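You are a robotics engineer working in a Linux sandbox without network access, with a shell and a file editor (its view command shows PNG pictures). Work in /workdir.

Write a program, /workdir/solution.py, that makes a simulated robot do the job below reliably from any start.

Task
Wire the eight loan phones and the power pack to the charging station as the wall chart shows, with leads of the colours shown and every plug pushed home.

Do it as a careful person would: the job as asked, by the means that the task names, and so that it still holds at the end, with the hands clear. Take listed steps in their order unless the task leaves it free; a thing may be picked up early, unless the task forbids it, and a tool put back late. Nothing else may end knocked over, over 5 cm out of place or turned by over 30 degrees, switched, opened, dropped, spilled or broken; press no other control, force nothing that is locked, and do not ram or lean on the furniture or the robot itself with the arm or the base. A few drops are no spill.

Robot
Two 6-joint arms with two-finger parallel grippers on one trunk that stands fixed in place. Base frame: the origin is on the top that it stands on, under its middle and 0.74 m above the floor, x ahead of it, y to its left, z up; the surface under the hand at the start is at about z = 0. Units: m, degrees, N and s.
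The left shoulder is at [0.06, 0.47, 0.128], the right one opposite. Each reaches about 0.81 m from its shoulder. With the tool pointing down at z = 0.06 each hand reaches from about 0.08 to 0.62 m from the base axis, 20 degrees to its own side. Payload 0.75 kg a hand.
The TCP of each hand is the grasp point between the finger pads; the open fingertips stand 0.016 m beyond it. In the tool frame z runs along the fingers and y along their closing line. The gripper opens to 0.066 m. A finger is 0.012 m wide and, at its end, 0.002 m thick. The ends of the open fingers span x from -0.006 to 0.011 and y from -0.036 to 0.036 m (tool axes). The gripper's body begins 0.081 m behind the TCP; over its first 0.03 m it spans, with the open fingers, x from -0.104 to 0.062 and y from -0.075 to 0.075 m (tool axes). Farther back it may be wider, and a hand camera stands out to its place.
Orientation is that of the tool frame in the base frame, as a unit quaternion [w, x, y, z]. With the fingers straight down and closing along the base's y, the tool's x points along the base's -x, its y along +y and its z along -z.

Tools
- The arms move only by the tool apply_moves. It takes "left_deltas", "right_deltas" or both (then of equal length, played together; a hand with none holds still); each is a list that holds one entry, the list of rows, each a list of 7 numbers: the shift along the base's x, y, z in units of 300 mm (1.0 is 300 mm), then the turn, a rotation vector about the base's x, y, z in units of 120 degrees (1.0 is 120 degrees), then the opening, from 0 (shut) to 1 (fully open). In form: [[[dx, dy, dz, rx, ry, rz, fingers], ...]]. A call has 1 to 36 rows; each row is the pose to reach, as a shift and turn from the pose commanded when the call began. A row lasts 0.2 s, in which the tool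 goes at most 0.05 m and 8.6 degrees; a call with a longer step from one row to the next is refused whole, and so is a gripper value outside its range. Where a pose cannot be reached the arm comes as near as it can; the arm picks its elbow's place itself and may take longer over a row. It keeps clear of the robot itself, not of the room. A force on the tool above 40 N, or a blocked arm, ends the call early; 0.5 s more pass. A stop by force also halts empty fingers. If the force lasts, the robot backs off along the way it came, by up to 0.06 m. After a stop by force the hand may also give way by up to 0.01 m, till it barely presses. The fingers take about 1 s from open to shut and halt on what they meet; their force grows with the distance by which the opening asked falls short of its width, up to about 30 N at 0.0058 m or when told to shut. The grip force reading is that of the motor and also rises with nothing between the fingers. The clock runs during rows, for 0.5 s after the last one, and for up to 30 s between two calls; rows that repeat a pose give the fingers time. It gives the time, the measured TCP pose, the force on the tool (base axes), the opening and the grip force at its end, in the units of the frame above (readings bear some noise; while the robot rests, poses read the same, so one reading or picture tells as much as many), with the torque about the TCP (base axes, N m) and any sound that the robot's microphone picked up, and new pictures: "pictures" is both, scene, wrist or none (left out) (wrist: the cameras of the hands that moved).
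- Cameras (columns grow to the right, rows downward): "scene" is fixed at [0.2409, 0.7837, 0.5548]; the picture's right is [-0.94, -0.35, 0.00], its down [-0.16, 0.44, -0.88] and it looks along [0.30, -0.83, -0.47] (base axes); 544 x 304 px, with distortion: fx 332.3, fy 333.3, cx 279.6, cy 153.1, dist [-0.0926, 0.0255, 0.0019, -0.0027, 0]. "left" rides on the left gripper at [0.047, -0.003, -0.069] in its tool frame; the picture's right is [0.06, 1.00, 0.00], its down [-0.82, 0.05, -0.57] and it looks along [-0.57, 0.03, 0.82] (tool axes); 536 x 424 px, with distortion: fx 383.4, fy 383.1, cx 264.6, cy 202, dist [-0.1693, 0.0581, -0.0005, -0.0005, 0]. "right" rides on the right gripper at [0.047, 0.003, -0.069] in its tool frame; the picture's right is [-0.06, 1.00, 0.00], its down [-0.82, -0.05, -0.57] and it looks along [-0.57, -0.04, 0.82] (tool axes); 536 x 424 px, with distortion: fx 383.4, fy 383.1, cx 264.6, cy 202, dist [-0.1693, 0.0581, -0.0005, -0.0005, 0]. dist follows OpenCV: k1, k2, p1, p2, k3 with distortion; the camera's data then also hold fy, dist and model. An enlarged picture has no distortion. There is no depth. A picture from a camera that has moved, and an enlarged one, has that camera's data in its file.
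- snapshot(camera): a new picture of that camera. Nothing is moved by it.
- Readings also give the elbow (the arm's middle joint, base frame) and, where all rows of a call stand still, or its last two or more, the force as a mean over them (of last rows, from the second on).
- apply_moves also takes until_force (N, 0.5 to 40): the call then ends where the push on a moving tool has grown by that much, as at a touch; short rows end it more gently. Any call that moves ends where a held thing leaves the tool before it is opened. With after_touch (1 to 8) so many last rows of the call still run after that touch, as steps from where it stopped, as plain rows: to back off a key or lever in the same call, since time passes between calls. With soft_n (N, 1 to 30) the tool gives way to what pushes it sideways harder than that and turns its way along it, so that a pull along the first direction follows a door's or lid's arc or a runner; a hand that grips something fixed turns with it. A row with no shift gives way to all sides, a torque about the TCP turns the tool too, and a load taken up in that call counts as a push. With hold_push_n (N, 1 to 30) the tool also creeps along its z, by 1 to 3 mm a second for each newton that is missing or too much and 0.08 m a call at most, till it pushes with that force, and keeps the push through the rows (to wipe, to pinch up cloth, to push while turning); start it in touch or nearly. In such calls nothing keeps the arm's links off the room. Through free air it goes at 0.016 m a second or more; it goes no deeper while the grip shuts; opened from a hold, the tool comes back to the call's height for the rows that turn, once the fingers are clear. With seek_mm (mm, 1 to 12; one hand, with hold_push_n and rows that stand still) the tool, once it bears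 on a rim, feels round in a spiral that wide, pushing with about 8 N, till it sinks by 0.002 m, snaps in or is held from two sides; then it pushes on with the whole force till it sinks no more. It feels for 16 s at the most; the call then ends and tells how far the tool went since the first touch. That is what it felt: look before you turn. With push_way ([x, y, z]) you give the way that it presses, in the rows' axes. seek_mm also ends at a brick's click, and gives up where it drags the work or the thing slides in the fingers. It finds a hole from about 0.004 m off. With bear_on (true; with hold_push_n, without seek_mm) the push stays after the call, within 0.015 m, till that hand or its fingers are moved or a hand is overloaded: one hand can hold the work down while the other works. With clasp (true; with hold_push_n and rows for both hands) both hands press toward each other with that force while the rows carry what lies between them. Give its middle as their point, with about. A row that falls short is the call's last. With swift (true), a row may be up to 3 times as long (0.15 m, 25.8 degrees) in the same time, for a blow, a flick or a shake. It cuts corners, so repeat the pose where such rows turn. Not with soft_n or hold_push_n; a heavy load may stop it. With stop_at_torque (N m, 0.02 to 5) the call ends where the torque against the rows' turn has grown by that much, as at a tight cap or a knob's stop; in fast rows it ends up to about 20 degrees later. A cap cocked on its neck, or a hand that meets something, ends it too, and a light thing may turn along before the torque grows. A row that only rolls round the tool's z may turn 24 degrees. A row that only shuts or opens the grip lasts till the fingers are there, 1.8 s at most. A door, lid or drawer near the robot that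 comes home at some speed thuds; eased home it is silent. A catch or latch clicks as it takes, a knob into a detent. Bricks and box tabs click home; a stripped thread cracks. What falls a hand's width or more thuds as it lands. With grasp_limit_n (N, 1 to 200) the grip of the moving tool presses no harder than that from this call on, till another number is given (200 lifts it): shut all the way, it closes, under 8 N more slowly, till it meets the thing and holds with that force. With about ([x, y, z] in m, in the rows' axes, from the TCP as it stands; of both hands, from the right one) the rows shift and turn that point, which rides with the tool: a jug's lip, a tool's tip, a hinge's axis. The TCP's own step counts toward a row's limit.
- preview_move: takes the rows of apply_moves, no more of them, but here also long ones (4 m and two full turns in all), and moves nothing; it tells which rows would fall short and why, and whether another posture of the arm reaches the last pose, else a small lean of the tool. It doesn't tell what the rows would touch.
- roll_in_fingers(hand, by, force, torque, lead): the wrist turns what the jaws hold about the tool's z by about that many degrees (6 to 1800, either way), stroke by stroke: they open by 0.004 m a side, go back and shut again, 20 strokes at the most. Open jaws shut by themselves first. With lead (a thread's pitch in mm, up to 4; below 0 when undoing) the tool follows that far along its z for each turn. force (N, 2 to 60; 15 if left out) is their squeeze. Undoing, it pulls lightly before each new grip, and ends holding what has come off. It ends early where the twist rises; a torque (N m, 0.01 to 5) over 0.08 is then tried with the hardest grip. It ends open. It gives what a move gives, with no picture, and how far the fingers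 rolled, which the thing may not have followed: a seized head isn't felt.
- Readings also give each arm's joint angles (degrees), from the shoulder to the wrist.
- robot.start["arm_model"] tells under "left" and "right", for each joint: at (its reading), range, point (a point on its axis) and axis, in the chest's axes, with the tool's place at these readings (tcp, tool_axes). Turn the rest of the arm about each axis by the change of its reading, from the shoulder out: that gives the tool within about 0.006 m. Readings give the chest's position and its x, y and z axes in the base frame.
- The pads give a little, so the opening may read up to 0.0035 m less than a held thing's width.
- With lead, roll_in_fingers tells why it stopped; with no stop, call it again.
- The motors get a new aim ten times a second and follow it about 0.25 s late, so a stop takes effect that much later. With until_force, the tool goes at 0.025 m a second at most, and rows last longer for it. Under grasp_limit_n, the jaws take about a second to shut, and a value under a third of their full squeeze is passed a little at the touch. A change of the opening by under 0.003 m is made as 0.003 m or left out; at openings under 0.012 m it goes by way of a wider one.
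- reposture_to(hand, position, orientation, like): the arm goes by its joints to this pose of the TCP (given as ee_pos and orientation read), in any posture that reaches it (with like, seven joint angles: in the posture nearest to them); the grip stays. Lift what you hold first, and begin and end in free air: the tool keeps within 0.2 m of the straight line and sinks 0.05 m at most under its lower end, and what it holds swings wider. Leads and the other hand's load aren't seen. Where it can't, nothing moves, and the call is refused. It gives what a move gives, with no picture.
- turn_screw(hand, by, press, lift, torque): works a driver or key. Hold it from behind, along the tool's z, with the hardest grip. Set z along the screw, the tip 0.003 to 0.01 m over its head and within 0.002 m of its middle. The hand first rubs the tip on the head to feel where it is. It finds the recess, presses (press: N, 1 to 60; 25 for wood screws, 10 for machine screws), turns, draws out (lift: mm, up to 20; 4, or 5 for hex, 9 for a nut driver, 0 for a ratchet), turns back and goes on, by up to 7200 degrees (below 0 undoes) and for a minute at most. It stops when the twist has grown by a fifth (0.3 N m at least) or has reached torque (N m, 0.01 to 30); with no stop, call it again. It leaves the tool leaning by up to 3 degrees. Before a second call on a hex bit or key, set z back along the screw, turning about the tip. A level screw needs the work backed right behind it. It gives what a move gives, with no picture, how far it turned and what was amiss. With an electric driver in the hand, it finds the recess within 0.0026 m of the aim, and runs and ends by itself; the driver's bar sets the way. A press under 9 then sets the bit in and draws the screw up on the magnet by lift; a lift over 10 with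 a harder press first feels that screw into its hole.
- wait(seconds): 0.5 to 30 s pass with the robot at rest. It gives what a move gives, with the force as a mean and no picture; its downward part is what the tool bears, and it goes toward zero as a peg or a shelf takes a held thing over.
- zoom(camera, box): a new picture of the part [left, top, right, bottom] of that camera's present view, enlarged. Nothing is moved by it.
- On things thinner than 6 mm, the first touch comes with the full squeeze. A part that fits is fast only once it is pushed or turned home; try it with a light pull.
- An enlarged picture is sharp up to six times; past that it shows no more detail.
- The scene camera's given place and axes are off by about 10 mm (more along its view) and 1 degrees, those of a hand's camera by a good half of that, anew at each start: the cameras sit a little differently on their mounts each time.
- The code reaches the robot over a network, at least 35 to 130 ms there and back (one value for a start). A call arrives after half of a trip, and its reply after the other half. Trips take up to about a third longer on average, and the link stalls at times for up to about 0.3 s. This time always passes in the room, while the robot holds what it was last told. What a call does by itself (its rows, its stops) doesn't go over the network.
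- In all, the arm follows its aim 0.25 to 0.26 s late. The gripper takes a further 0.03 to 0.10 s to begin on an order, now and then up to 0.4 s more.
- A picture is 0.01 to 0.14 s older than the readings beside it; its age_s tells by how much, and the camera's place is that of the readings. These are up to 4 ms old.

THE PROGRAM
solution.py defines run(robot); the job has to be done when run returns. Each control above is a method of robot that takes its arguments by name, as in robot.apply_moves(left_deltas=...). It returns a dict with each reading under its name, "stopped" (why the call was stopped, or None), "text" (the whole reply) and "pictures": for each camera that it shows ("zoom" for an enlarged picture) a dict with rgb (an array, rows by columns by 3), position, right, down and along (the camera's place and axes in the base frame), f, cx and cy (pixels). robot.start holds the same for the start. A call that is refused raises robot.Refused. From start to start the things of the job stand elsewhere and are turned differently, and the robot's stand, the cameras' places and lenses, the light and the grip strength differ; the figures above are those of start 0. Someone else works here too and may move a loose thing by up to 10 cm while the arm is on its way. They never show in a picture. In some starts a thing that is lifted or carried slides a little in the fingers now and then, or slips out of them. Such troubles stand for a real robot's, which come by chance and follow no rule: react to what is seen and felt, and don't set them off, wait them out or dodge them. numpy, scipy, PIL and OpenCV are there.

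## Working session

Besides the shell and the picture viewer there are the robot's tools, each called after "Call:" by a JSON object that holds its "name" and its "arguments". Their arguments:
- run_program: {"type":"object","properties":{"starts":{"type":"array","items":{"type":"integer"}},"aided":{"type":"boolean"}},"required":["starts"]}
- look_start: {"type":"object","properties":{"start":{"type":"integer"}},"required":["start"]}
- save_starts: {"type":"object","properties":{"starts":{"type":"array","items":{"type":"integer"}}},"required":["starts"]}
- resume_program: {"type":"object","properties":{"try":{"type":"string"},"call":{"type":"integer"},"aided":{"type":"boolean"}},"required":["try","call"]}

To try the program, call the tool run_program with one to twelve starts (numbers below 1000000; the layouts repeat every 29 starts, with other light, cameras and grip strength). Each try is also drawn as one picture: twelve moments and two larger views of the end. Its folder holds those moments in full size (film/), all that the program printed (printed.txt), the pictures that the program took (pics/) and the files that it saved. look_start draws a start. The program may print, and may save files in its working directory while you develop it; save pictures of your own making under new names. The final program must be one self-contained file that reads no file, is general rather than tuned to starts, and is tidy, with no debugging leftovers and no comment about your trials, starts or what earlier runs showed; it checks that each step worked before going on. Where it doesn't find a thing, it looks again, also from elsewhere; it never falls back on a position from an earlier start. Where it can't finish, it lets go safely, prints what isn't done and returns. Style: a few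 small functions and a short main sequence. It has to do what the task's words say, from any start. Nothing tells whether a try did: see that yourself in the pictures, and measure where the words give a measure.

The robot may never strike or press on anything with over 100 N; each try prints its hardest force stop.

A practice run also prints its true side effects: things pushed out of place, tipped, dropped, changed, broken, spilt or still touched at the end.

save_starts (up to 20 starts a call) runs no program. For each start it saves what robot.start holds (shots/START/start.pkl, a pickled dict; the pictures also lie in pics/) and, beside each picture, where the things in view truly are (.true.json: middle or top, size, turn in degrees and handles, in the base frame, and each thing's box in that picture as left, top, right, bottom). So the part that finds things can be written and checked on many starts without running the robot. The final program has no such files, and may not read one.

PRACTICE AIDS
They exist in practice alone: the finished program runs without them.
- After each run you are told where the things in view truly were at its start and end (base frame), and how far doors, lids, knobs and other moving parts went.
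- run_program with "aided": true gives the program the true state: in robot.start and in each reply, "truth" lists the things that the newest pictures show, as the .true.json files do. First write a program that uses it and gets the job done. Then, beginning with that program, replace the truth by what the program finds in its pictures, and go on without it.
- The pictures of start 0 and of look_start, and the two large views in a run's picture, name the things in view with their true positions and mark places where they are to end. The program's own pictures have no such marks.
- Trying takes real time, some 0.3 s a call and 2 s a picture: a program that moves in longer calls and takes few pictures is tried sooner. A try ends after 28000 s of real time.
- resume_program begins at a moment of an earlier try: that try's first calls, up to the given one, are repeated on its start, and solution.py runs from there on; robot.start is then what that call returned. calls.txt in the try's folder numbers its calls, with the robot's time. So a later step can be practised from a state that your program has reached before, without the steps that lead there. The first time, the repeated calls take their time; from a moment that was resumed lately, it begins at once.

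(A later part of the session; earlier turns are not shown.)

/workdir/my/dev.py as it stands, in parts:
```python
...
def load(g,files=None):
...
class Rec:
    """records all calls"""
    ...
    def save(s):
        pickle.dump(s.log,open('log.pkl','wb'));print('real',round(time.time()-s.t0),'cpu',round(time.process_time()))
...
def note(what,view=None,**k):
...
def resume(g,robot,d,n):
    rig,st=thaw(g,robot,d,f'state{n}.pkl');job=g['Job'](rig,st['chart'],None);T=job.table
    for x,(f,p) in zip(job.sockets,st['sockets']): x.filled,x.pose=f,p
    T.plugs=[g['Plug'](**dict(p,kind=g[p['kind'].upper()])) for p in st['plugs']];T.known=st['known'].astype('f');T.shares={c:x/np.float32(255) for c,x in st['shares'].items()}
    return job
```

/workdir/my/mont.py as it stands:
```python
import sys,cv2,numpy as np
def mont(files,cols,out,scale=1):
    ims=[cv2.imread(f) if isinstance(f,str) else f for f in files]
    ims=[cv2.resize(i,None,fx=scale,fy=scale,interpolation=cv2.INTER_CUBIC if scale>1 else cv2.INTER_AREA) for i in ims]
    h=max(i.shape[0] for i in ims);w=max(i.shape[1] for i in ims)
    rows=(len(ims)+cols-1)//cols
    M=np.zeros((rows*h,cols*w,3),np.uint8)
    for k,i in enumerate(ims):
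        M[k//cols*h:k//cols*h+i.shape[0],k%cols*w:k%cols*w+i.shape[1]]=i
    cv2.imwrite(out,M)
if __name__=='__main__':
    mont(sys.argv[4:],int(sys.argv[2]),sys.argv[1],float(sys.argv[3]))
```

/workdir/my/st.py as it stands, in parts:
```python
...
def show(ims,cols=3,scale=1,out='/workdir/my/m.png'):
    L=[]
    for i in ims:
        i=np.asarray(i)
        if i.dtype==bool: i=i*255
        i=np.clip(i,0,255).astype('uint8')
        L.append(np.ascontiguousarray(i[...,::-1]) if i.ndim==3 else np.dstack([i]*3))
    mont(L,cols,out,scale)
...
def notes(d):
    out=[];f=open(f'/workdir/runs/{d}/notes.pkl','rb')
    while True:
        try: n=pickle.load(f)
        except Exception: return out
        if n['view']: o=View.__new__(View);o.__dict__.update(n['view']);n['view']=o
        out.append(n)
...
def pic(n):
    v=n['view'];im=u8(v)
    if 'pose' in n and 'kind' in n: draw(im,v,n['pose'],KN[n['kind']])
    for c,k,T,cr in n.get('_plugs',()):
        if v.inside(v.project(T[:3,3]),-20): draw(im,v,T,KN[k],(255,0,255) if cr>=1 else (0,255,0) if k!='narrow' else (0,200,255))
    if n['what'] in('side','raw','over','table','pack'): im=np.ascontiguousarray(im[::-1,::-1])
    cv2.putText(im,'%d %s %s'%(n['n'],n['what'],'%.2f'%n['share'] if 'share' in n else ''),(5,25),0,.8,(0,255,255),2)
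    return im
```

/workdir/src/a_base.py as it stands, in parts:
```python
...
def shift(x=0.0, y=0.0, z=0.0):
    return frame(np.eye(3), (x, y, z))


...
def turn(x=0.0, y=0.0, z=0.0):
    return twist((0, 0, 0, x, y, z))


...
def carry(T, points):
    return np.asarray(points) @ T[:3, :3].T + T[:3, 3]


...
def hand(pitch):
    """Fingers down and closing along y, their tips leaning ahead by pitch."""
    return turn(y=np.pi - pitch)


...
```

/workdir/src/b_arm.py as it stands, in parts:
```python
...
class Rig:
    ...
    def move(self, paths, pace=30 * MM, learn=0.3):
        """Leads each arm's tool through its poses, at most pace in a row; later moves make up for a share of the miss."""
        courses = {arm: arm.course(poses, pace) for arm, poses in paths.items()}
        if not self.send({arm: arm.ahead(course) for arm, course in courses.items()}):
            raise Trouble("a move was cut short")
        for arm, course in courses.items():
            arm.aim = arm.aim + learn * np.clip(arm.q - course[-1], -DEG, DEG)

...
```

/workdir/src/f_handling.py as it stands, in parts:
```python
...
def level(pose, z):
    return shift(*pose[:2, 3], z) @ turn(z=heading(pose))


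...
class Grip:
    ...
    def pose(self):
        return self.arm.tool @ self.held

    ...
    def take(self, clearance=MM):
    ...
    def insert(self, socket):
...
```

Call:
{"name": "run_program", "arguments": {"starts": [21,4,22]}}

```text
start 21: the program ran to its end; ended at 706 s after 577 calls; force stops 0; side effects: none; picture: runs/027_start21/film.png
truly, at the start (base frame, m): white lead middle [0.25, 0.247, 0.002]; wide plug middle [0.338, 0.282, 0.004], turned -81.0 degrees; narrow plug middle [0.344, 0.242, 0.004], turned -81.0 degrees; red lead middle [0.275, 0.145, 0.002]; wide plug middle [0.368, 0.168, 0.004], turned -88.0 degrees; narrow plug middle [0.369, 0.128, 0.004], turned -88.0 degrees; white lead middle [0.283, 0.075, 0.002]; wide plug middle [0.376, 0.096, 0.004], turned -90.0 degrees; narrow plug middle [0.376, 0.056, 0.004], turned -90.0 degrees; red lead middle [0.236, 0.004, 0.002]; wide plug middle [0.329, 0.025, 0.004], turned -90.0 degrees; narrow plug middle [0.328, -0.015, 0.004], turned -90.0 degrees; red lead middle [0.256, -0.077, 0.002]; wide plug middle [0.348, -0.052, 0.004], turned -87.0 degrees; narrow plug middle [0.35, -0.092, 0.004], turned -87.0 degrees; white lead middle [0.262, -0.149, 0.002]
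truly, at the end (base frame, m): white lead middle [0.39, 0.161, 0.036]; wide plug middle [0.426, 0.15, 0.021], turned -178.0 degrees; red lead middle [0.342, 0.032, 0.01]; narrow plug middle [0.366, 0.026, 0.009], turned -123.0 degrees; white lead middle [0.139, 0.286, 0.003]; wide plug middle [0.228, 0.306, 0.006], turned -88.0 degrees; narrow plug middle [0.203, 0.342, 0.004], turned -37.0 degrees; red lead middle [0.163, 0.009, 0.003]; wide plug middle [0.249, 0.032, 0.006], turned -87.0 degrees; narrow plug middle [0.222, 0.075, 0.007], turned -32.0 degrees; red lead middle [0.256, -0.077, 0.002]; white lead middle [0.262, -0.149, 0.002]; narrow plug middle [0.355, -0.163, 0.004], turned -87.0 degrees; white lead middle [0.3, -0.224, 0.002]; wide plug middle [0.391, -0.198, 0.004], turned -87.0 degrees; narrow plug middle [0.393, -0.238, 0.004], turned -87.0 degrees
Traceback (most recent call last):
  File "/workdir/src/g_job.py", line 42, in survey
    rig.move({arm: [overhead(arm, -0.16, y)] for arm, y in zip(rig.arms, places)}, 40 * MM)
    ~~~~~~~~^^^^^^^^^^^^^^^^^^^^^^^^^^^^^^^^^^^^^^^^^^^^^^^^^^^^^^^^^^^^^^^^^^^^^^^^^^^^^^^
  File "/workdir/src/b_arm.py", line 180, in move
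    courses = {arm: arm.course(poses, pace) for arm, poses in paths.items()}
                    ~~~~~~~~~~^^^^^^^^^^^^^
  File "/workdir/src/b_arm.py", line 120, in course
    raise Trouble(f"out of the {self.name} arm's reach")
<run_path>.Trouble: out of the left arm's reach
real 1149 cpu 48

start 4: the program ran to its end; ended at 1529 s after 1122 calls; force stops 6, the hardest at 52 N; side effects: none; picture: runs/027_start4/film.png
truly, at the start (base frame, m): white lead middle [0.297, 0.228, 0.002]; wide plug middle [0.384, 0.265, 0.004], turned -79.0 degrees; narrow plug middle [0.391, 0.225, 0.004], turned -79.0 degrees; red lead middle [0.276, 0.169, 0.002]; wide plug middle [0.369, 0.191, 0.004], turned -90.0 degrees; narrow plug middle [0.369, 0.151, 0.004], turned -90.0 degrees; white lead middle [0.262, 0.059, 0.002]; wide plug middle [0.348, 0.1, 0.004], turned -77.0 degrees; narrow plug middle [0.357, 0.06, 0.004], turned -77.0 degrees; red lead middle [0.252, -0.012, 0.002]; wide plug middle [0.342, 0.019, 0.004], turned -83.0 degrees; narrow plug middle [0.346, -0.021, 0.004], turned -83.0 degrees; red lead middle [0.309, -0.059, 0.002]; wide plug middle [0.403, -0.043, 0.004], turned -93.0 degrees; narrow plug middle [0.401, -0.083, 0.004], turned -93.0 degrees; white lead middle [0.291, -0.171, 0.002]
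truly, at the end (base frame, m): white lead middle [0.42, 0.182, 0.041]; wide plug middle [0.445, 0.112, 0.008], turned -158.0 degrees; narrow plug middle [0.496, 0.144, 0.067], turned -93.0 degrees; red lead middle [0.411, 0.158, 0.031]; wide plug middle [0.445, 0.077, 0.028], turned -92.0 degrees; narrow plug middle [0.498, 0.211, 0.068], turned -89.0 degrees; white lead middle [0.184, -0.175, 0.006]; wide plug middle [0.267, -0.184, 0.014], turned -132.0 degrees; narrow plug middle [0.274, -0.184, 0.005], turned -82.0 degrees; red lead middle [0.347, 0.015, 0.003]; wide plug middle [0.435, 0.015, 0.013], turned -108.0 degrees; narrow plug middle [0.436, 0.024, 0.004], turned -70.0 degrees; red lead middle [0.253, -0.11, 0.019]; wide plug middle [0.317, -0.159, 0.009], turned -157.0 degrees; narrow plug middle [0.343, -0.042, 0.006], turned -93.0 degrees; white lead middle [0.338, -0.265, 0.025]
not done: ['port 2', 'the phone in bay 3', 'port 5', 'the phone in bay 4', 'port 6', 'the phone in bay 7', 'port 8', 'the phone in bay 6', 'DC IN', 'the power pack']
real 2621 cpu 147

start 22: the program ran to its end; ended at 1546 s after 1084 calls; force stops 4, the hardest at 40 N; side effects: none; picture: runs/027_start22/film.png
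truly, at the start (base frame, m): white lead middle [0.117, 0.304, 0.002]; wide plug middle [0.205, 0.339, 0.004], turned -80.0 degrees; red lead middle [0.11, 0.189, 0.002]; wide plug middle [0.199, 0.221, 0.004], turned -82.0 degrees; white lead middle [0.068, 0.08, 0.003]; wide plug middle [0.162, 0.094, 0.004], turned -94.0 degrees; red lead middle [0.133, 0.049, 0.002]; wide plug middle [0.226, 0.07, 0.004], turned -90.0 degrees; red lead middle [0.129, -0.017, 0.002]; white lead middle [0.133, -0.102, 0.002]; wide plug middle [0.226, -0.082, 0.004], turned -90.0 degrees; white lead middle [0.111, -0.18, 0.002]; wide plug middle [0.203, -0.158, 0.004], turned -89.0 degrees; red lead middle [0.111, -0.249, 0.002]; wide plug middle [0.206, -0.237, 0.004], turned -95.0 degrees; black lead middle [0.056, -0.327, 0.002]
truly, at the end (base frame, m): white lead middle [0.275, 0.17, 0.057]; wide plug middle [0.255, 0.254, 0.029], turned -74.0 degrees; narrow plug middle [0.308, 0.192, 0.066], turned -88.0 degrees; red lead middle [-0.004, -0.141, 0.005]; wide plug middle [0.073, -0.092, 0.012], turned -72.0 degrees; narrow plug middle [0.061, -0.085, 0.004], turned -35.0 degrees; white lead middle [0.255, 0.152, 0.044]; wide plug middle [0.258, 0.191, 0.028], turned -88.0 degrees; red lead middle [0.015, -0.142, 0.007]; wide plug middle [0.086, -0.087, 0.019], turned -70.0 degrees; narrow plug middle [0.091, -0.094, 0.004], turned -42.0 degrees; red lead middle [0.176, 0.022, 0.008]; narrow plug middle [0.257, 0.052, 0.004], turned -51.0 degrees; white lead middle [-0.056, -0.127, 0.003]; wide plug middle [0.022, -0.1, 0.005], turned -89.0 degrees; narrow plug middle [0.023, -0.075, 0.004], turned -47.0 degrees
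Traceback (most recent call last):
  File "/workdir/src/g_job.py", line 39, in survey
    rig.move({arm: [arm.raised()] for arm in rig.arms})
    ~~~~~~~~^^^^^^^^^^^^^^^^^^^^^^^^^^^^^^^^^^^^^^^^^^^
  File "/workdir/src/b_arm.py", line 180, in move
    courses = {arm: arm.course(poses, pace) for arm, poses in paths.items()}
                    ~~~~~~~~~~^^^^^^^^^^^^^
  File "/workdir/src/b_arm.py", line 120, in course
    raise Trouble(f"out of the {self.name} arm's reach")
<run_path>.Trouble: out of the left arm's reach
real 2575 cpu 144
```

```bash
cd /workdir; for s in 21 4 22; do echo == $s; grep "TROUBLE\|landed\|PARK\|aloft\|stopped\|pop" runs/027_start$s/out.txt | cut -c1-120; done
```

```text
== 21
53 52s PARK colour=red kind=wide at=[-180.   258.     4.4    0.     0.     0. ]
54 54s aloft tilt=0.0 yaw=-0.0
68 81s aloft tilt=0.0 yaw=-0.0
86 108s landed off=[48.55 93.7   3.62  0.    0.   42.  ] crowding=62.400001525878906
89 115s TROUBLE text=port 1 to the phone in bay 2: something is in the fingers' way
90 116s    reply text=heard: pop
108 135s landed off=[ 41.7  104.55   3.62   0.     0.    48.  ] crowding=78.61000061035156
112 142s TROUBLE text=port 1 to the phone in bay 2: the fingers missed the plug
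133 164s landed off=[ 41.7  104.55   3.62   0.     0.    48.  ] crowding=78.61000061035156
156 200s aloft tilt=0.0 yaw=-0.0
161 212s TROUBLE text=port 2 to the phone in bay 3: port 2 does not show
188 243s aloft tilt=0.0 yaw=-0.0
193 254s TROUBLE text=port 2 to the phone in bay 3: the plug has shifted in the fingers
220 285s aloft tilt=0.0 yaw=-0.0
225 296s TROUBLE text=port 2 to the phone in bay 3: port 2 does not show
252 327s aloft tilt=0.0 yaw=-0.0
257 338s TROUBLE text=port 2 to the phone in bay 3: port 2 does not show
284 370s aloft tilt=0.0 yaw=-0.0
289 380s TROUBLE text=port 2 to the phone in bay 3: port 2 does not show
315 412s PARK colour=red kind=wide at=[-180.    99.7    4.4    0.     0.     0. ]
316 413s aloft tilt=0.0 yaw=-0.0
329 438s PARK colour=white kind=wide at=[-180.   372.     4.4    0.     0.     0. ]
330 440s aloft tilt=0.0 yaw=-0.0
344 467s aloft tilt=0.0 yaw=-0.0
369 508s landed off=[  9.55 134.94   3.62   0.     0.    72.  ] crowding=4.940000057220459
373 517s TROUBLE text=port 3 to the phone in bay 1: the plug had to be laid down again
395 542s landed off=[  5.55   1.06   3.62   0.     0.   -72.  ] crowding=72.4000015258789
400 552s TROUBLE text=port 3 to the phone in bay 1: the plug had to be laid down again
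411 570s TROUBLE text=port 3 to the phone in bay 1: out of the left arm's reach
416 575s TROUBLE text=port 3 to the phone in bay 1: out of the left arm's reach
421 579s TROUBLE text=port 3 to the phone in bay 1: out of the left arm's reach
426 583s TROUBLE text=port 4 to the phone in bay 5: out of the left arm's reach
431 587s TROUBLE text=port 4 to the phone in bay 5: out of the left arm's reach
436 592s TROUBLE text=port 4 to the phone in bay 5: out of the left arm's reach
441 596s TROUBLE text=port 4 to the phone in bay 5: out of the left arm's reach
446 600s TROUBLE text=port 4 to the phone in bay 5: out of the left arm's reach
451 604s TROUBLE text=port 5 to the phone in bay 4: out of the left arm's reach
456 608s TROUBLE text=port 5 to the phone in bay 4: out of the left arm's reach
461 612s TROUBLE text=port 5 to the phone in bay 4: out of the left arm's reach
466 616s TROUBLE text=port 5 to the phone in bay 4: out of the left arm's reach
471 620s TROUBLE text=port 5 to the phone in bay 4: out of the left arm's reach
476 624s TROUBLE text=port 6 to the phone in bay 7: out of the left arm's reach
481 628s TROUBLE text=port 6 to the phone in bay 7: out of the left arm's reach
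486 632s TROUBLE text=port 6 to the phone in bay 7: out of the left arm's reach
491 636s TROUBLE text=port 6 to the phone in bay 7: out of the left arm's reach
496 640s TROUBLE text=port 6 to the phone in bay 7: out of the left arm's reach
501 644s TROUBLE text=port 7 to the phone in bay 8: out of the left arm's reach
506 648s TROUBLE text=port 7 to the phone in bay 8: out of the left arm's reach
511 652s TROUBLE text=port 7 to the phone in bay 8: out of the left arm's reach
516 656s TROUBLE text=port 7 to the phone in bay 8: out of the left arm's reach
521 661s TROUBLE text=port 7 to the phone in bay 8: out of the left arm's reach
526 665s TROUBLE text=port 8 to the phone in bay 6: out of the left arm's reach
531 669s TROUBLE text=port 8 to the phone in bay 6: out of the left arm's reach
536 673s TROUBLE text=port 8 to the phone in bay 6: out of the left arm's reach
541 677s TROUBLE text=port 8 to the phone in bay 6: out of the left arm's reach
546 681s TROUBLE text=port 8 to the phone in bay 6: out of the left arm's reach
551 685s TROUBLE text=DC IN to the power pack: out of the left arm's reach
556 689s TROUBLE text=DC IN to the power pack: out of the left arm's reach
561 693s TROUBLE text=DC IN to the power pack: out of the left arm's reach
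566 697s TROUBLE text=DC IN to the power pack: out of the left arm's reach
571 701s TROUBLE text=DC IN to the power pack: out of the left arm's reach
== 4
53 51s PARK colour=red kind=wide at=[-180.   219.3    4.4    0.     0.     0. ]
54 53s aloft tilt=0.0 yaw=-0.0
68 80s aloft tilt=0.0 yaw=-0.0
85 106s landed off=[ 43.7  102.55   3.62   0.     0.    48.  ] crowding=10.140000343322754
88 112s TROUBLE text=port 1 to the phone in bay 2: something is in the fingers' way
90 116s    reply text=heard: pop
109 135s landed off=[ 43.7  102.55   3.62   0.     0.    48.  ] crowding=10.140000343322754
113 143s TROUBLE text=port 1 to the phone in bay 2: the fingers missed the plug
134 164s landed off=[ 43.7  102.55   3.62   0.     0.    48.  ] crowding=10.140000343322754
153 194s aloft tilt=0.0 yaw=-0.0
158 206s TROUBLE text=port 2 to the phone in bay 3: port 2 does not show
183 234s TROUBLE text=port 2 to the phone in bay 3: no black plug lies where one was seen
206 261s aloft tilt=0.0 yaw=-0.0
211 273s TROUBLE text=port 2 to the phone in bay 3: port 2 does not show
236 301s TROUBLE text=port 2 to the phone in bay 3: no black plug lies where one was seen
259 329s aloft tilt=0.0 yaw=-0.0
264 339s TROUBLE text=port 2 to the phone in bay 3: port 2 does not show
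290 369s PARK colour=white kind=wide at=[-180.    152.7     4.4     0.      0.     22.92]
291 371s aloft tilt=0.0 yaw=-0.0
304 396s PARK colour=red kind=wide at=[-180.    105.3     4.4     0.      0.     22.92]
305 398s aloft tilt=0.0 yaw=-0.0
319 424s aloft tilt=0.0 yaw=-0.0
327 442s    reply text=heard: snap | stopped in row 2 (left hand): the force on the tool passed its limit at 40 N (the r
339 459s landed off=[ 15.55 132.94   3.62   0.     0.    72.  ] crowding=20.200000762939453
358 493s PARK colour=red kind=wide at=[-180.     12.7     4.4     0.      0.     22.92]
359 494s aloft tilt=0.0 yaw=0.0
374 526s aloft tilt=10.0 yaw=-0.0
393 559s landed off=[44.07 93.32  4.4   0.    0.   36.  ] crowding=58.939998626708984
397 569s TROUBLE text=port 4 to the phone in bay 5: something is in the fingers' way
398 570s    reply text=heard: pop
419 594s landed off=[-122.3    46.55    3.62    0.      0.     48.  ] crowding=16.510000228881836
424 604s TROUBLE text=port 4 to the phone in bay 5: the plug had to be laid down again
446 628s landed off=[1.5  0.   3.62 0.   0.   0.  ] crowding=10.359999656677246
460 648s TROUBLE text=port 5 to the phone in bay 4: a plug is out of both arms' reach
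477 663s TROUBLE text=port 5 to the phone in bay 4: a plug is out of both arms' reach
494 679s TROUBLE text=port 5 to the phone in bay 4: a plug is out of both arms' reach
511 694s TROUBLE text=port 5 to the phone in bay 4: a plug is out of both arms' reach
528 709s TROUBLE text=port 5 to the phone in bay 4: a plug is out of both arms' reach
550 735s PARK colour=red kind=wide at=[-180.    -13.78    4.4     0.      0.     22.92]
551 736s aloft tilt=0.0 yaw=0.0
566 765s PARK colour=white kind=wide at=[-180.  -105.     4.4    0.     0.     0. ]
567 766s aloft tilt=0.0 yaw=0.0
580 793s PARK colour=white kind=wide at=[-180.  -149.7    4.4    0.     0.     0. ]
581 795s aloft tilt=0.0 yaw=0.0
594 822s PARK colour=white kind=wide at=[-200.     79.22    4.4     0.      0.     22.92]
595 823s aloft tilt=10.0 yaw=0.0
608 850s PARK colour=red kind=wide at=[-90.  -58.    4.4   0.    0.    0. ]
609 852s aloft tilt=0.0 yaw=0.0
618 870s TROUBLE text=port 6 to the phone in bay 7: the plug had to be laid down again
635 886s TROUBLE text=port 6 to the phone in bay 7: out of the right arm's reach
652 902s TROUBLE text=port 6 to the phone in bay 7: out of the right arm's reach
669 918s TROUBLE text=port 6 to the phone in bay 7: out of the right arm's reach
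688 938s TROUBLE text=port 6 to the phone in bay 7: a narrow plug was taken for a wide one
709 962s PARK colour=red kind=wide at=[-200.   -225.41    4.4     0.      0.    -22.92]
710 964s aloft tilt=0.0 yaw=0.0
724 992s aloft tilt=0.0 yaw=0.0
743 1022s landed off=[49.3  88.76  3.62  0.    0.   36.  ] crowding=44.13999938964844
747 1030s TROUBLE text=port 7 to the phone in bay 8: the plug had to be laid down again
748 1033s    reply text=heard: pop
769 1056s landed off=[  9.25 -28.33   4.4    0.     0.   -42.  ] crowding=80.80000305175781
771 1060s TROUBLE text=port 7 to the phone in bay 8: a wide plug was taken for a narrow one
788 1077s landed off=[ -4.39   7.25   3.62   0.     0.   102.  ] crowding=158.60000610351562
791 1083s TROUBLE text=port 7 to the phone in bay 8: no white plug lies where one was seen
808 1102s landed off=[ -4.39   7.25   3.62   0.     0.   102.  ] crowding=152.14999389648438
811 1108s TROUBLE text=port 7 to the phone in bay 8: no white plug lies where one was seen
832 1131s landed off=[-148.56   24.8     3.62    0.      0.     -6.  ] crowding=19.030000686645508
850 1160s PARK colour=black kind=barrel at=[-180.   -259.96    5.05    0.      0.      0.  ]
851 1161s aloft tilt=0.0 yaw=0.0
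854 1172s    reply text=stopped in row 4 (right hand): the force on the tool passed its limit at 40 N (the readings are 
854 1172s TROUBLE text=port 8 to the phone in bay 6: a move was cut short
880 1203s PARK colour=black kind=barrel at=[-180.   -260.66    5.05    0.      0.      0.  ]
881 1204s aloft tilt=0.0 yaw=0.0
894 1230s PARK colour=white kind=wide at=[-180.   -138.33    4.4     0.      0.    -22.92]
895 1231s aloft tilt=0.0 yaw=0.0
907 1255s    reply text=stopped in row 7 (right hand): the force on the tool passed its limit at 40 N (the readings are 
907 1255s TROUBLE text=port 8 to the phone in bay 6: a move was cut short
928 1280s PARK colour=white kind=wide at=[ -90.   -269.      4.4     0.      0.     22.92]
929 1281s aloft tilt=0.0 yaw=-0.0
932 1293s TROUBLE text=port 8 to the phone in bay 6: a move was cut short
958 1325s PARK colour=white kind=wide at=[-230.  -102.7    4.4    0.     0.     0. ]
959 1327s aloft tilt=0.0 yaw=0.0
970 1351s TROUBLE text=port 8 to the phone in bay 6: no white plug lies where one was seen
990 1375s TROUBLE text=port 8 to the phone in bay 6: no white plug lies where one was seen
1011 1400s TROUBLE text=DC IN to the power pack: no black plug lies where one was seen
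1031 1422s TROUBLE text=DC IN to the power pack: no black plug lies where one was seen
1053 1451s    reply text=stopped in row 9 (left hand): the force on the tool passed its limit at 52 N (the readings are 
1053 1451s TROUBLE text=DC IN to the power pack: a move was cut short
1076 1480s    reply text=stopped in row 9 (left hand): the force on the tool passed its limit at 43 N (the readings are 
1076 1480s TROUBLE text=DC IN to the power pack: a move was cut short
1096 1504s    reply text=stopped in row 10 (left hand): the force on the tool passed its limit at 40 N (the readings are
1096 1504s TROUBLE text=DC IN to the power pack: a move was cut short
== 22
53 56s PARK colour=red kind=wide at=[-180.   267.3    4.4    0.     0.     0. ]
54 57s aloft tilt=0.0 yaw=-0.0
67 84s PARK colour=white kind=wide at=[-90.  237.    4.4   0.    0.    0. ]
68 85s aloft tilt=0.0 yaw=-0.0
77 103s TROUBLE text=port 1 to the phone in bay 2: the plug had to be laid down again
98 129s PARK colour=white kind=wide at=[-90.   192.     4.4    0.     0.   -22.92]
99 130s aloft tilt=0.0 yaw=-0.0
108 148s TROUBLE text=port 1 to the phone in bay 2: the plug had to be laid down again
130 176s aloft tilt=0.0 yaw=-0.0
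146 202s landed off=[56.51 52.68  3.62  0.    0.   24.  ] crowding=97.56999969482422
164 231s PARK colour=white kind=wide at=[-180.   214.     4.4    0.     0.     0. ]
165 232s aloft tilt=0.0 yaw=-0.0
174 250s TROUBLE text=port 2 to the phone in bay 3: the plug had to be laid down again
196 277s aloft tilt=0.0 yaw=-0.0
214 306s landed off=[  0.59 138.18   4.4    0.     0.    78.  ] crowding=53.34000015258789
238 345s PARK colour=red kind=wide at=[-180.   144.     4.4    0.     0.     0. ]
239 347s aloft tilt=0.0 yaw=-0.0
253 374s aloft tilt=0.0 yaw=-0.0
258 386s TROUBLE text=port 3 to the phone in bay 1: port 3 does not show
284 420s PARK colour=red kind=wide at=[-180.   262.7    4.4    0.     0.     0. ]
285 422s aloft tilt=0.0 yaw=-0.0
299 451s aloft tilt=0.0 yaw=-0.0
304 463s TROUBLE text=port 3 to the phone in bay 1: port 3 does not show
328 493s TROUBLE text=port 3 to the phone in bay 1: a narrow plug was taken for a wide one
349 522s PARK colour=red kind=wide at=[-90.   206.     4.4    0.     0.   -22.92]
350 523s aloft tilt=0.0 yaw=-0.0
359 542s TROUBLE text=port 3 to the phone in bay 1: the plug had to be laid down again
381 570s aloft tilt=0.0 yaw=-0.0
386 583s TROUBLE text=port 3 to the phone in bay 1: port 3 does not show
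414 621s aloft tilt=0.0 yaw=-0.0
434 657s landed off=[-44.56  77.2    3.62   0.     0.     6.  ] crowding=27.510000228881836
436 660s TROUBLE text=port 4 to the phone in bay 5: no red plug lies where one was seen
458 687s landed off=[-52.75  76.39   3.62   0.     0.    12.  ] crowding=11.6899995803833
461 695s TROUBLE text=port 4 to the phone in bay 5: no red plug lies where one was seen
483 722s landed off=[-52.75  76.39   3.62   0.     0.    12.  ] crowding=17.110000610351562
486 729s TROUBLE text=port 4 to the phone in bay 5: no red plug lies where one was seen
508 756s landed off=[-52.75  76.39   3.62   0.     0.    12.  ] crowding=13.010000228881836
511 764s TROUBLE text=port 4 to the phone in bay 5: no red plug lies where one was seen
533 790s landed off=[-52.75  76.39   3.62   0.     0.    12.  ] crowding=16.40999984741211
536 798s TROUBLE text=port 4 to the phone in bay 5: no red plug lies where one was seen
557 826s PARK colour=white kind=wide at=[-230.    -69.3     4.4     0.      0.     22.92]
558 827s aloft tilt=0.0 yaw=0.0
573 859s aloft tilt=0.0 yaw=-0.0
582 880s    reply text=stopped in row 2 (left hand): the force on the tool passed its limit at 40 N (the readings are fr
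584 883s    reply text=stopped in row 2 (left hand): the force on the tool passed its limit at 40 N (the readings are fr
587 886s TROUBLE text=port 5 to the phone in bay 4: the plug has shifted in the fingers
613 920s PARK colour=red kind=wide at=[-90.   145.     4.4    0.     0.    22.92]
614 921s aloft tilt=30.0 yaw=17.77
623 942s TROUBLE text=port 5 to the phone in bay 4: the plug had to be laid down again
643 967s TROUBLE text=port 5 to the phone in bay 4: no red plug lies where one was seen
666 998s aloft tilt=0.0 yaw=-0.0
675 1019s    reply text=stopped in row 2 (left hand): the force on the tool passed its limit at 40 N (the readings are f
677 1022s    reply text=stopped in row 2 (left hand): the force on the tool passed its limit at 40 N (the readings are f
716 1078s TROUBLE text=port 5 to the phone in bay 4: the plug did not go into port 5
742 1114s PARK colour=red kind=wide at=[-180.    -69.23    4.4     0.      0.     22.92]
743 1115s aloft tilt=0.0 yaw=0.0
754 1138s TROUBLE text=port 5 to the phone in bay 4: a narrow plug was taken for a wide one
775 1164s PARK colour=white kind=wide at=[-180.   -127.      4.4     0.      0.     22.92]
776 1166s aloft tilt=0.0 yaw=0.0
787 1189s TROUBLE text=port 6 to the phone in bay 7: a narrow plug was taken for a wide one
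804 1210s TROUBLE text=port 6 to the phone in bay 7: a plug is out of both arms' reach
823 1232s TROUBLE text=port 6 to the phone in bay 7: a narrow plug was taken for a wide one
842 1256s TROUBLE text=port 6 to the phone in bay 7: a narrow plug was taken for a wide one
861 1281s TROUBLE text=port 6 to the phone in bay 7: a narrow plug was taken for a wide one
882 1309s PARK colour=red kind=wide at=[-200.   -178.3     4.4     0.      0.     22.92]
883 1310s aloft tilt=0.0 yaw=0.0
894 1332s TROUBLE text=port 7 to the phone in bay 8: a narrow plug was taken for a wide one
911 1352s TROUBLE text=port 7 to the phone in bay 8: a plug is out of both arms' reach
928 1371s TROUBLE text=port 7 to the phone in bay 8: a plug is out of both arms' reach
945 1389s TROUBLE text=port 7 to the phone in bay 8: no loose white lead was found
962 1408s TROUBLE text=port 7 to the phone in bay 8: a plug is out of both arms' reach
979 1427s TROUBLE text=port 8 to the phone in bay 6: a plug is out of both arms' reach
996 1446s TROUBLE text=port 8 to the phone in bay 6: a plug is out of both arms' reach
1013 1465s TROUBLE text=port 8 to the phone in bay 6: a plug is out of both arms' reach
1030 1484s TROUBLE text=port 8 to the phone in bay 6: a plug is out of both arms' reach
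1047 1503s TROUBLE text=port 8 to the phone in bay 6: a plug is out of both arms' reach
1069 1533s TROUBLE text=DC IN to the power pack: no black plug lies where one was seen
1072 1536s TROUBLE text=DC IN to the power pack: out of the left arm's reach
1075 1539s TROUBLE text=DC IN to the power pack: out of the left arm's reach
1078 1541s TROUBLE text=DC IN to the power pack: out of the left arm's reach
1081 1544s TROUBLE text=DC IN to the power pack: out of the left arm's reach
```

```bash
cd /workdir/my; cat > t3.py <<'E'
from st import *
N=[n for n in notes('027_start21') if n['what']=='table' and n['n'] in(62,86,324,338,369)]+[n for n in notes('027_start4') if n['what']=='table' and n['n'] in(62,299,313,575,589)]+[n for n in notes('027_start22') if n['what']=='table' and n['n'] in(62,77)]
show([pic(n) for n in N],4,.7)
E
python t3.py; grep "grasp\|down\|lies" ../runs/027_start22/out.txt | head -12
```

```text
51 52s lies at=[-56.99 238.63   3.81   0.02   0.53   5.91] pitch=22.0 arm=left crowding=11.619999885559082
52 55s down miss=[ 0.11  0.34  0.02 -0.01 -0.05 -0.1 ]
53 56s grasp width=14.7 inhand=[-0.17  0.   -1.33  0.    0.57  0.  ]
65 79s lies at=[-48.27 356.09   4.43  -1.01   0.96   7.75] pitch=-11.46 arm=left crowding=2.2899999618530273
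66 82s down miss=[-0.58  0.04  1.39 -0.1  -0.05  0.18]
67 84s grasp width=15.0 inhand=[ 0.63  0.   -2.34  0.    0.95  0.  ]
77 103s TROUBLE text=port 1 to the phone in bay 2: the plug had to be laid down again
96 125s lies at=[-89.57 236.94   6.85  13.72   6.74  -7.1 ] pitch=22.0 arm=left crowding=106.43000030517578
97 128s down miss=[-1.09  0.02  2.7  -0.13 -0.24 -0.1 ]
98 129s grasp width=16.1 inhand=[-0.73  0.   -4.27  0.    7.99  0.  ]
108 148s TROUBLE text=port 1 to the phone in bay 2: the plug had to be laid down again
127 171s lies at=[-90.41 194.15   4.01   2.01   7.23 -30.42] pitch=22.0 arm=left crowding=49.720001220703125Traceback (most recent call last):
  File "/workdir/my/t3.py", line 3, in <module>
    show([pic(n) for n in N],4,.7)
          ~~~^^^
  File "/workdir/my/st.py", line 58, in pic
    if v.inside(v.project(T[:3,3]),-20): draw(im,v,T,KN[k],(255,0,255) if cr>=1 else (0,255,0) if k!='narrow' else (0,200,255))
       ~~~~~~~~^^^^^^^^^^^^^^^^^^^^^^^^
  File "/workdir/src/a_base.py", line 109, in inside
    return ((pixels >= margin) & (pixels <= np.array(self.grey.shape[::-1]) - 1 - margin)).all(-1)
                                                     ^^^^^^^^^^^^^^^
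AttributeError: 'NoneType' object has no attribute 'shape'
```

View /workdir/my/m.png

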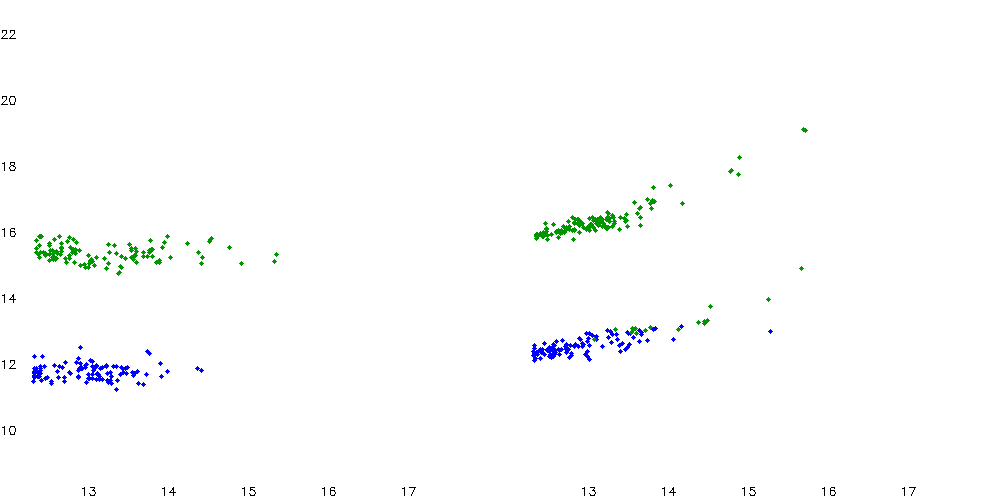

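```bash
cd /workdir/my; sed -i "s/    v=n\['view'\];im=u8(v)/    v=fl(n['view']);im=u8(v)/" st.py; python t3.py
```

```text
(no output)
```

View /workdir/my/m.png

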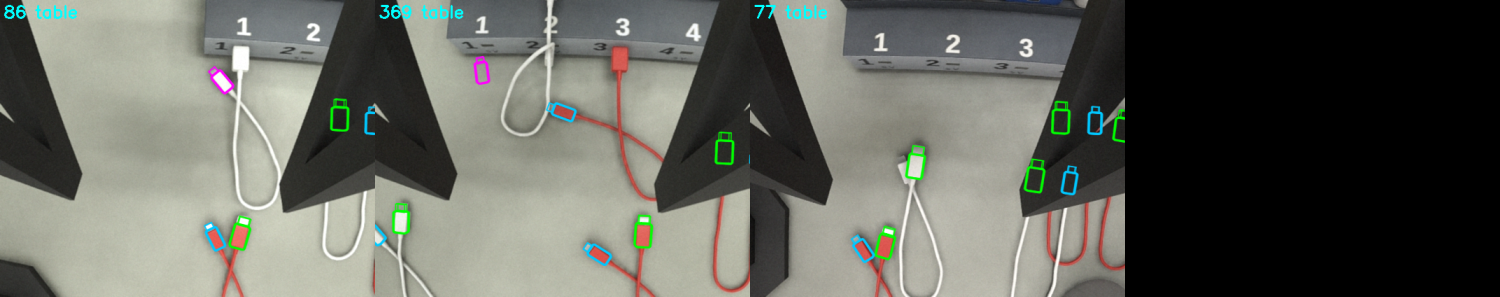

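```bash
cd /workdir; f=$(ls shots/4/pics/*left*.true.json); head -c 600 $f; cat > solution.py <<'E'
import sys;sys.path.insert(0,'/workdir/my')
from dev import *;load(globals())
def run(robot):
    robot=Rec(robot)
    try:
        job=resume(globals(),robot,'027_start21',46);rig=job.rig
        plug=max((p for p in job.table.plugs if p.kind is WIDE),key=lambda p:p.pose[1,3])
        g=job.take(plug,plug.pose)
        rig.move({rig.right:[shift(-.16,.0,.22)@turn(z=85*DEG)@hand(38*DEG)]})
        P=level(g.pose,0)
        def see(w):
            r=robot.snapshot(camera='right')
            t=[t for t in r['truth'] if 'narrow' in str(t)][0];m=next(v for k,v in t.items() if isinstance(v,(list,tuple)) and len(v)==3)
            note(w,None,t=r.get('time_s'),z=g.pose[2,3]/MM,n=carry(inv(level(g.pose,0))@g.arm.base,m)/MM)
        for z in (.05,.24,.28,.30,.315,.33):
            g.go([shift(z=z)@P]);see('up')
        for i in range(12): see('hang');time.sleep(.05)
        robot.wait(seconds=3)
        for i in range(8): see('later');time.sleep(.05)
        robot.wait(seconds=5)
        for i in range(6): see('late');time.sleep(.1)
        for z in (.3,.28,.2,.1,.03):
            g.go([shift(z=z)@P]);see('down')
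    except Exception: traceback.print_exc(file=sys.stdout,limit=-3)
    robot.save()
E
ls runs/027_start21/state*
```

```text
{"time_s": 0.0, "things": [{"name": "white lead", "centre": [0.297, 0.228, 0.002], "corners": [[0.374, 0.222, 0.004], [0.364, 0.261, 0.004], [0.236, 0.231, 0.002], [0.243, 0.203, 0.002]], "top_z": 0.004, "box": [398, -31, 470, 80]}, {"name": "wide plug", "centre": [0.384, 0.265, 0.004], "size": [0.016, 0.008, 0.042], "yaw": -79.0, "tilt": 90, "foot_top_z": [0.0, 0.009], "box": [444, 66, 469, 116]}, {"name": "narrow plug", "centre": [0.391, 0.225, 0.004], "size": [0.012, 0.007, 0.038], "yaw": -79.0, "tilt": 90, "foot_top_z": [0.0, 0.007], "box": [401, 76, 419, 121]}, {"name": "red lead", "centrruns/027_start21/state149.pkl
runs/027_start21/state308.pkl
runs/027_start21/state426.pkl
runs/027_start21/state451.pkl
runs/027_start21/state46.pkl
runs/027_start21/state476.pkl
runs/027_start21/state501.pkl
runs/027_start21/state526.pkl
runs/027_start21/state551.pkl
```

```bash
cd /workdir; sed -i 's/note(w,None,t=r.get/note(w,None,T=r.get/' solution.py
```

```text
(no output)
```

Call:
{"name": "resume_program", "arguments": {"try": "027_start21", "call": 46, "aided": true}}

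```text
start 21: the program ran to its end; ended at 82 s after 56 calls; force stops 0; side effects: cs white lead a is still touched; picture: runs/028_start21/film.png
truly, at the start (base frame, m): white lead middle [0.25, 0.247, 0.002]; wide plug middle [0.338, 0.282, 0.004], turned -81.0 degrees; narrow plug middle [0.344, 0.242, 0.004], turned -81.0 degrees; red lead middle [0.275, 0.145, 0.002]; wide plug middle [0.368, 0.168, 0.004], turned -88.0 degrees; narrow plug middle [0.369, 0.128, 0.004], turned -88.0 degrees; white lead middle [0.283, 0.075, 0.002]; wide plug middle [0.376, 0.096, 0.004], turned -90.0 degrees; narrow plug middle [0.376, 0.056, 0.004], turned -90.0 degrees; red lead middle [0.236, 0.004, 0.002]; wide plug middle [0.329, 0.025, 0.004], turned -90.0 degrees; narrow plug middle [0.328, -0.015, 0.004], turned -90.0 degrees; red lead middle [0.256, -0.077, 0.002]; wide plug middle [0.348, -0.052, 0.004], turned -87.0 degrees; narrow plug middle [0.35, -0.092, 0.004], turned -87.0 degrees; white lead middle [0.262, -0.149, 0.002]
truly, at the end (base frame, m): white lead middle [0.24, 0.275, 0.008]; wide plug middle [0.338, 0.284, 0.029], turned -81.0 degrees; narrow plug middle [0.318, 0.223, 0.005], turned -110.0 degrees; red lead middle [0.275, 0.145, 0.002]; wide plug middle [0.368, 0.168, 0.004], turned -88.0 degrees; narrow plug middle [0.369, 0.128, 0.004], turned -88.0 degrees; white lead middle [0.283, 0.075, 0.002]; wide plug middle [0.376, 0.096, 0.004], turned -90.0 degrees; narrow plug middle [0.376, 0.056, 0.004], turned -90.0 degrees; red lead middle [0.236, 0.004, 0.002]; wide plug middle [0.329, 0.025, 0.004], turned -90.0 degrees; narrow plug middle [0.328, -0.015, 0.004], turned -90.0 degrees; red lead middle [0.256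, -0.077, 0.002]; wide plug middle [0.348, -0.052, 0.004], turned -87.0 degrees; narrow plug middle [0.35, -0.092, 0.004], turned -87.0 degrees; white lead middle [0.262, -0.149, 0.002]
real 103 cpu 2
```

```bash
cd /workdir/my; R=$(ls ../runs | tail -1); grep " n=" ../runs/$R/out.txt | cut -d' ' -f3- | sed 's/  */ /g' | paste - - 
```

```text
up T=None z=48.71 n=[ -4.37 -43.72 3.06]	up T=None z=239.77 n=[ -4.98 -42.17 16.06]
up T=None z=279.49 n=[-21.42 -36.63 18.03]	up T=None z=299.7 n=[-40.72 -30.12 22. ]
up T=None z=315.21 n=[-53.12 -23. 31.98]	up T=None z=329.36 n=[-60.35 -18.85 45.97]
hang T=None z=329.36 n=[-61.34 -18.69 46.96]	hang T=None z=329.36 n=[-62.17 -17.55 46.96]
hang T=None z=329.36 n=[-63.16 -17.4 46.96]	hang T=None z=329.36 n=[-64.15 -17.24 46.96]
hang T=None z=329.36 n=[-65.14 -17.09 46.96]	hang T=None z=329.36 n=[-66.13 -16.93 46.96]
hang T=None z=329.36 n=[-66.13 -16.93 46.96]	hang T=None z=329.36 n=[-66.96 -15.79 46.96]
hang T=None z=329.36 n=[-66.96 -15.79 46.96]	hang T=None z=329.36 n=[-67.95 -15.63 46.95]
hang T=None z=329.36 n=[-68.93 -15.48 46.95]	hang T=None z=329.36 n=[-68.93 -15.48 46.95]
later T=None z=329.36 n=[-68.94 -15.48 47.95]	later T=None z=329.36 n=[-68.94 -15.48 47.95]
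later T=None z=329.36 n=[-68.94 -15.48 47.95]	later T=None z=329.36 n=[-68.94 -15.48 47.95]
later T=None z=329.36 n=[-68.94 -15.48 47.95]	later T=None z=329.36 n=[-69.92 -15.32 47.95]
later T=None z=329.36 n=[-69.92 -15.32 47.95]	later T=None z=329.36 n=[-69.92 -15.32 47.95]
late T=None z=329.36 n=[-69.92 -15.32 47.95]	late T=None z=329.36 n=[-69.92 -15.32 47.95]
late T=None z=329.36 n=[-69.92 -15.32 47.95]	late T=None z=329.36 n=[-69.92 -15.32 47.95]
late T=None z=329.36 n=[-69.92 -15.32 47.95]	late T=None z=329.36 n=[-69.92 -15.32 47.95]
down T=None z=300.86 n=[-72.06 -16.66 22.94]	down T=None z=280.91 n=[-73.18 -17.16 17.94]
down T=None z=202.45 n=[-78.51 -14.46 14.93]	down T=None z=100.53 n=[-60.08 -37.97 5.94]
down T=None z=30.08 n=[-34.38 -57.97 3.97]	
```

```bash
cd /workdir/my; cat > t3.py <<'E'
from st import *
log=pickle.load(open('/workdir/runs/027_start21/log.pkl','rb'))
print(log[0][2]['arm_model']['left']['range'])
for i in list(range(394,412)):
    if 'left_joint angles' in log[i][2]: print(i,np.delete(log[i][2]['left_joint angles'],2),log[i][2]['left_ee_pos'])
N=[n for n in notes('027_start21') if n['what']=='fit' and n['n'] in(161,)]+[n for n in notes('027_start22') if n['what']=='fit' and n['n'] in(258,304,386,436,587) and n['kind']==('narrow' if n['n']==436 else 'wide')]+[n for n in notes('027_start22') if n['what']=='table' and (228<n['n']<236 or 244<n['n']<249)]
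show([pic(n) for n in N],4,.7)
E
python t3.py; awk '$1>=577 && $1<=587 || $1>=670 && $1<=690' ../runs/027_start22/out.txt | grep -v " fit " | cut -c1-140
```

```text
[[-175.0, 175.0], [-104.0, 70.0], [0.0, 0.0], [2.0, 178.0], [-175.0, 175.0], [-105.0, 126.0], [-175.0, 175.0]]
394 [ 16.  -21.  109.    0.5  89.3  12.5] [0.3071, 0.3972, 0.2404]
396 [ 16.  -21.1 109.1   0.5  89.3  12.5] [0.3067, 0.3975, 0.2401]
397 [ 52.7  24.5  92.5   9.5  39.6 -24.6] [0.3621, 0.0384, 0.0591]
399 [55.9 30.3 89.5  1.7 35.7 -5.4] [0.3634, 0.0161, 0.0264]
400 [55.9 30.3 89.6  1.2 35.7 -5. ] [0.3635, 0.0164, 0.0254]
401 [ 69.5  25.5 103.2 108.9 -38.3 -78. ] [0.3494, 0.0286, 0.0561]
402 [ 72.1  35.9  79.2 134.2 -64.8 -86.5] [0.343, 0.0159, 0.0582]
403 [ 72.2  39.7  80.3 131.8 -61.6 -81.7] [0.3442, 0.014, 0.0218]
404 [ 72.3  39.7  80.4 131.4 -61.7 -81.5] [0.3442, 0.0143, 0.0221]
405 [ 72.2  39.7  80.4 131.4 -61.7 -81.2] [0.3445, 0.0145, 0.0223]
406 [ 74.6  37.2  81.3 132.3 -64.7 -81.3] [0.3237, 0.0144, 0.0405]
407 [ 74.7  37.2  81.3 132.4 -64.8 -81.3] [0.3235, 0.0145, 0.0405]
408 [ 74.6  30.   73.6 137.1 -75.4 -93.2] [0.3216, 0.0144, 0.1382]
409 [ 74.6  29.9  73.5 137.2 -75.4 -93.2] [0.3217, 0.0142, 0.139]
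410 [ 74.6  29.9  73.5 137.2 -75.5 -93.2] [0.3218, 0.0141, 0.1395]
411 [ 74.6  29.9  73.4 137.2 -75.6 -93.2] [0.3217, 0.0143, 0.1401]
578 874s sight slip=[-1.67  1.63  5.12 -1.19 -8.07 -2.41] port=[0.   0.09 0.63] score=0.8999999761581421
579 877s peck aside=(0, 0) aim=[0.27 0.8 ] at=[5.67 0.7  1.39] force=[-10.3   3.6  -1.3]
580 878s push F=12 at=[5.8  0.28 1.43] force=[-23.3  25.6   1.4]
581 879s push F=16 at=[ 6.53 -0.2   2.11] force=[-23.    8.1   4.2]
582 880s    reply text=stopped in row 2 (left hand): the force on the tool passed its limit at 40 N (the readings are from after the stop); 
582 880s push F=20 at=[8.36 0.51 2.87] force=[-1.9  7.7 -1.3]
583 881s push F=23 at=[ 8.34 -0.37  2.86] force=[-34.2  11.5   5.6]
584 883s    reply text=stopped in row 2 (left hand): the force on the tool passed its limit at 40 N (the readings are from after the stop); 
584 883s push F=26 at=[8.   0.25 2.47] force=[-2.5 13.5 -3.1]
587 886s sight slip=[-3.7  -1.67  1.9  -0.43  3.86 -0.93] port=[0.   0.28 0.67] score=0.949999988079071
587 886s TROUBLE text=port 5 to the phone in bay 4: the plug has shifted in the fingers
671 1013s sight slip=[-2.21  0.2   4.55 -0.53 -6.47 -0.26] port=[0.   0.09 1.59] score=0.8100000023841858
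672 1016s peck aside=(0, 0) aim=[-0.15 -0.03] at=[ 2.85 -0.13 -0.76] force=[-11.   15.2  -5.2]
673 1017s push F=12 at=[ 6.02 -0.09 -0.93] force=[-17.3   9.2   1.4]
674 1018s push F=16 at=[ 6.31 -0.3  -0.83] force=[-28.3  19.7   3.3]
675 1019s    reply text=stopped in row 2 (left hand): the force on the tool passed its limit at 40 N (the readings are from after the stop);
675 1019s push F=20 at=[ 6.1  -0.11 -1.06] force=[-2.7  9.5 -2.6]
676 1020s push F=23 at=[ 6.37 -0.43 -0.99] force=[-32.1  10.1   6.6]
677 1022s    reply text=stopped in row 2 (left hand): the force on the tool passed its limit at 40 N (the readings are from after the stop);
677 1022s push F=26 at=[ 6.36 -0.21 -1.33] force=[-2.1 10.5 -2.1]
680 1025s sight slip=[-0.37 -0.09 -0.19  0.1   1.55 -0.14] port=[0.   0.32 0.58] score=0.9700000286102295
681 1027s peck aside=(0, 0) aim=[-0.07  0.42] at=[ 0.56 -1.89  0.94] force=[-12.7   4.5  -1.7]
684 1030s sight slip=[-0.12  0.01  0.04  0.06  0.12  0.11] port=[0.   0.05 0.74] score=0.9300000071525574
685 1033s peck aside=(0, -1) aim=[ 1.07 -1.14] at=[ 2.46  0.87 -0.58] force=[-10.5   9.6  -4. ]
686 1034s push F=12 at=[ 5.18  0.53 -0.64] force=[-17.   14.6   0.7]
687 1035s push F=16 at=[ 5.69  0.35 -0.61] force=[-25.8  20.6   1.2]
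688 1036s push F=20 at=[ 5.98  0.14 -0.51] force=[-29.3  15.1   2.4]
689 1037s push F=23 at=[ 6.52 -0.13 -0.31] force=[-33.   18.8   2.1]
690 1038s push F=26 at=[ 6.96  0.01 -0.24] force=[-34.3  13.8   1.7]
```

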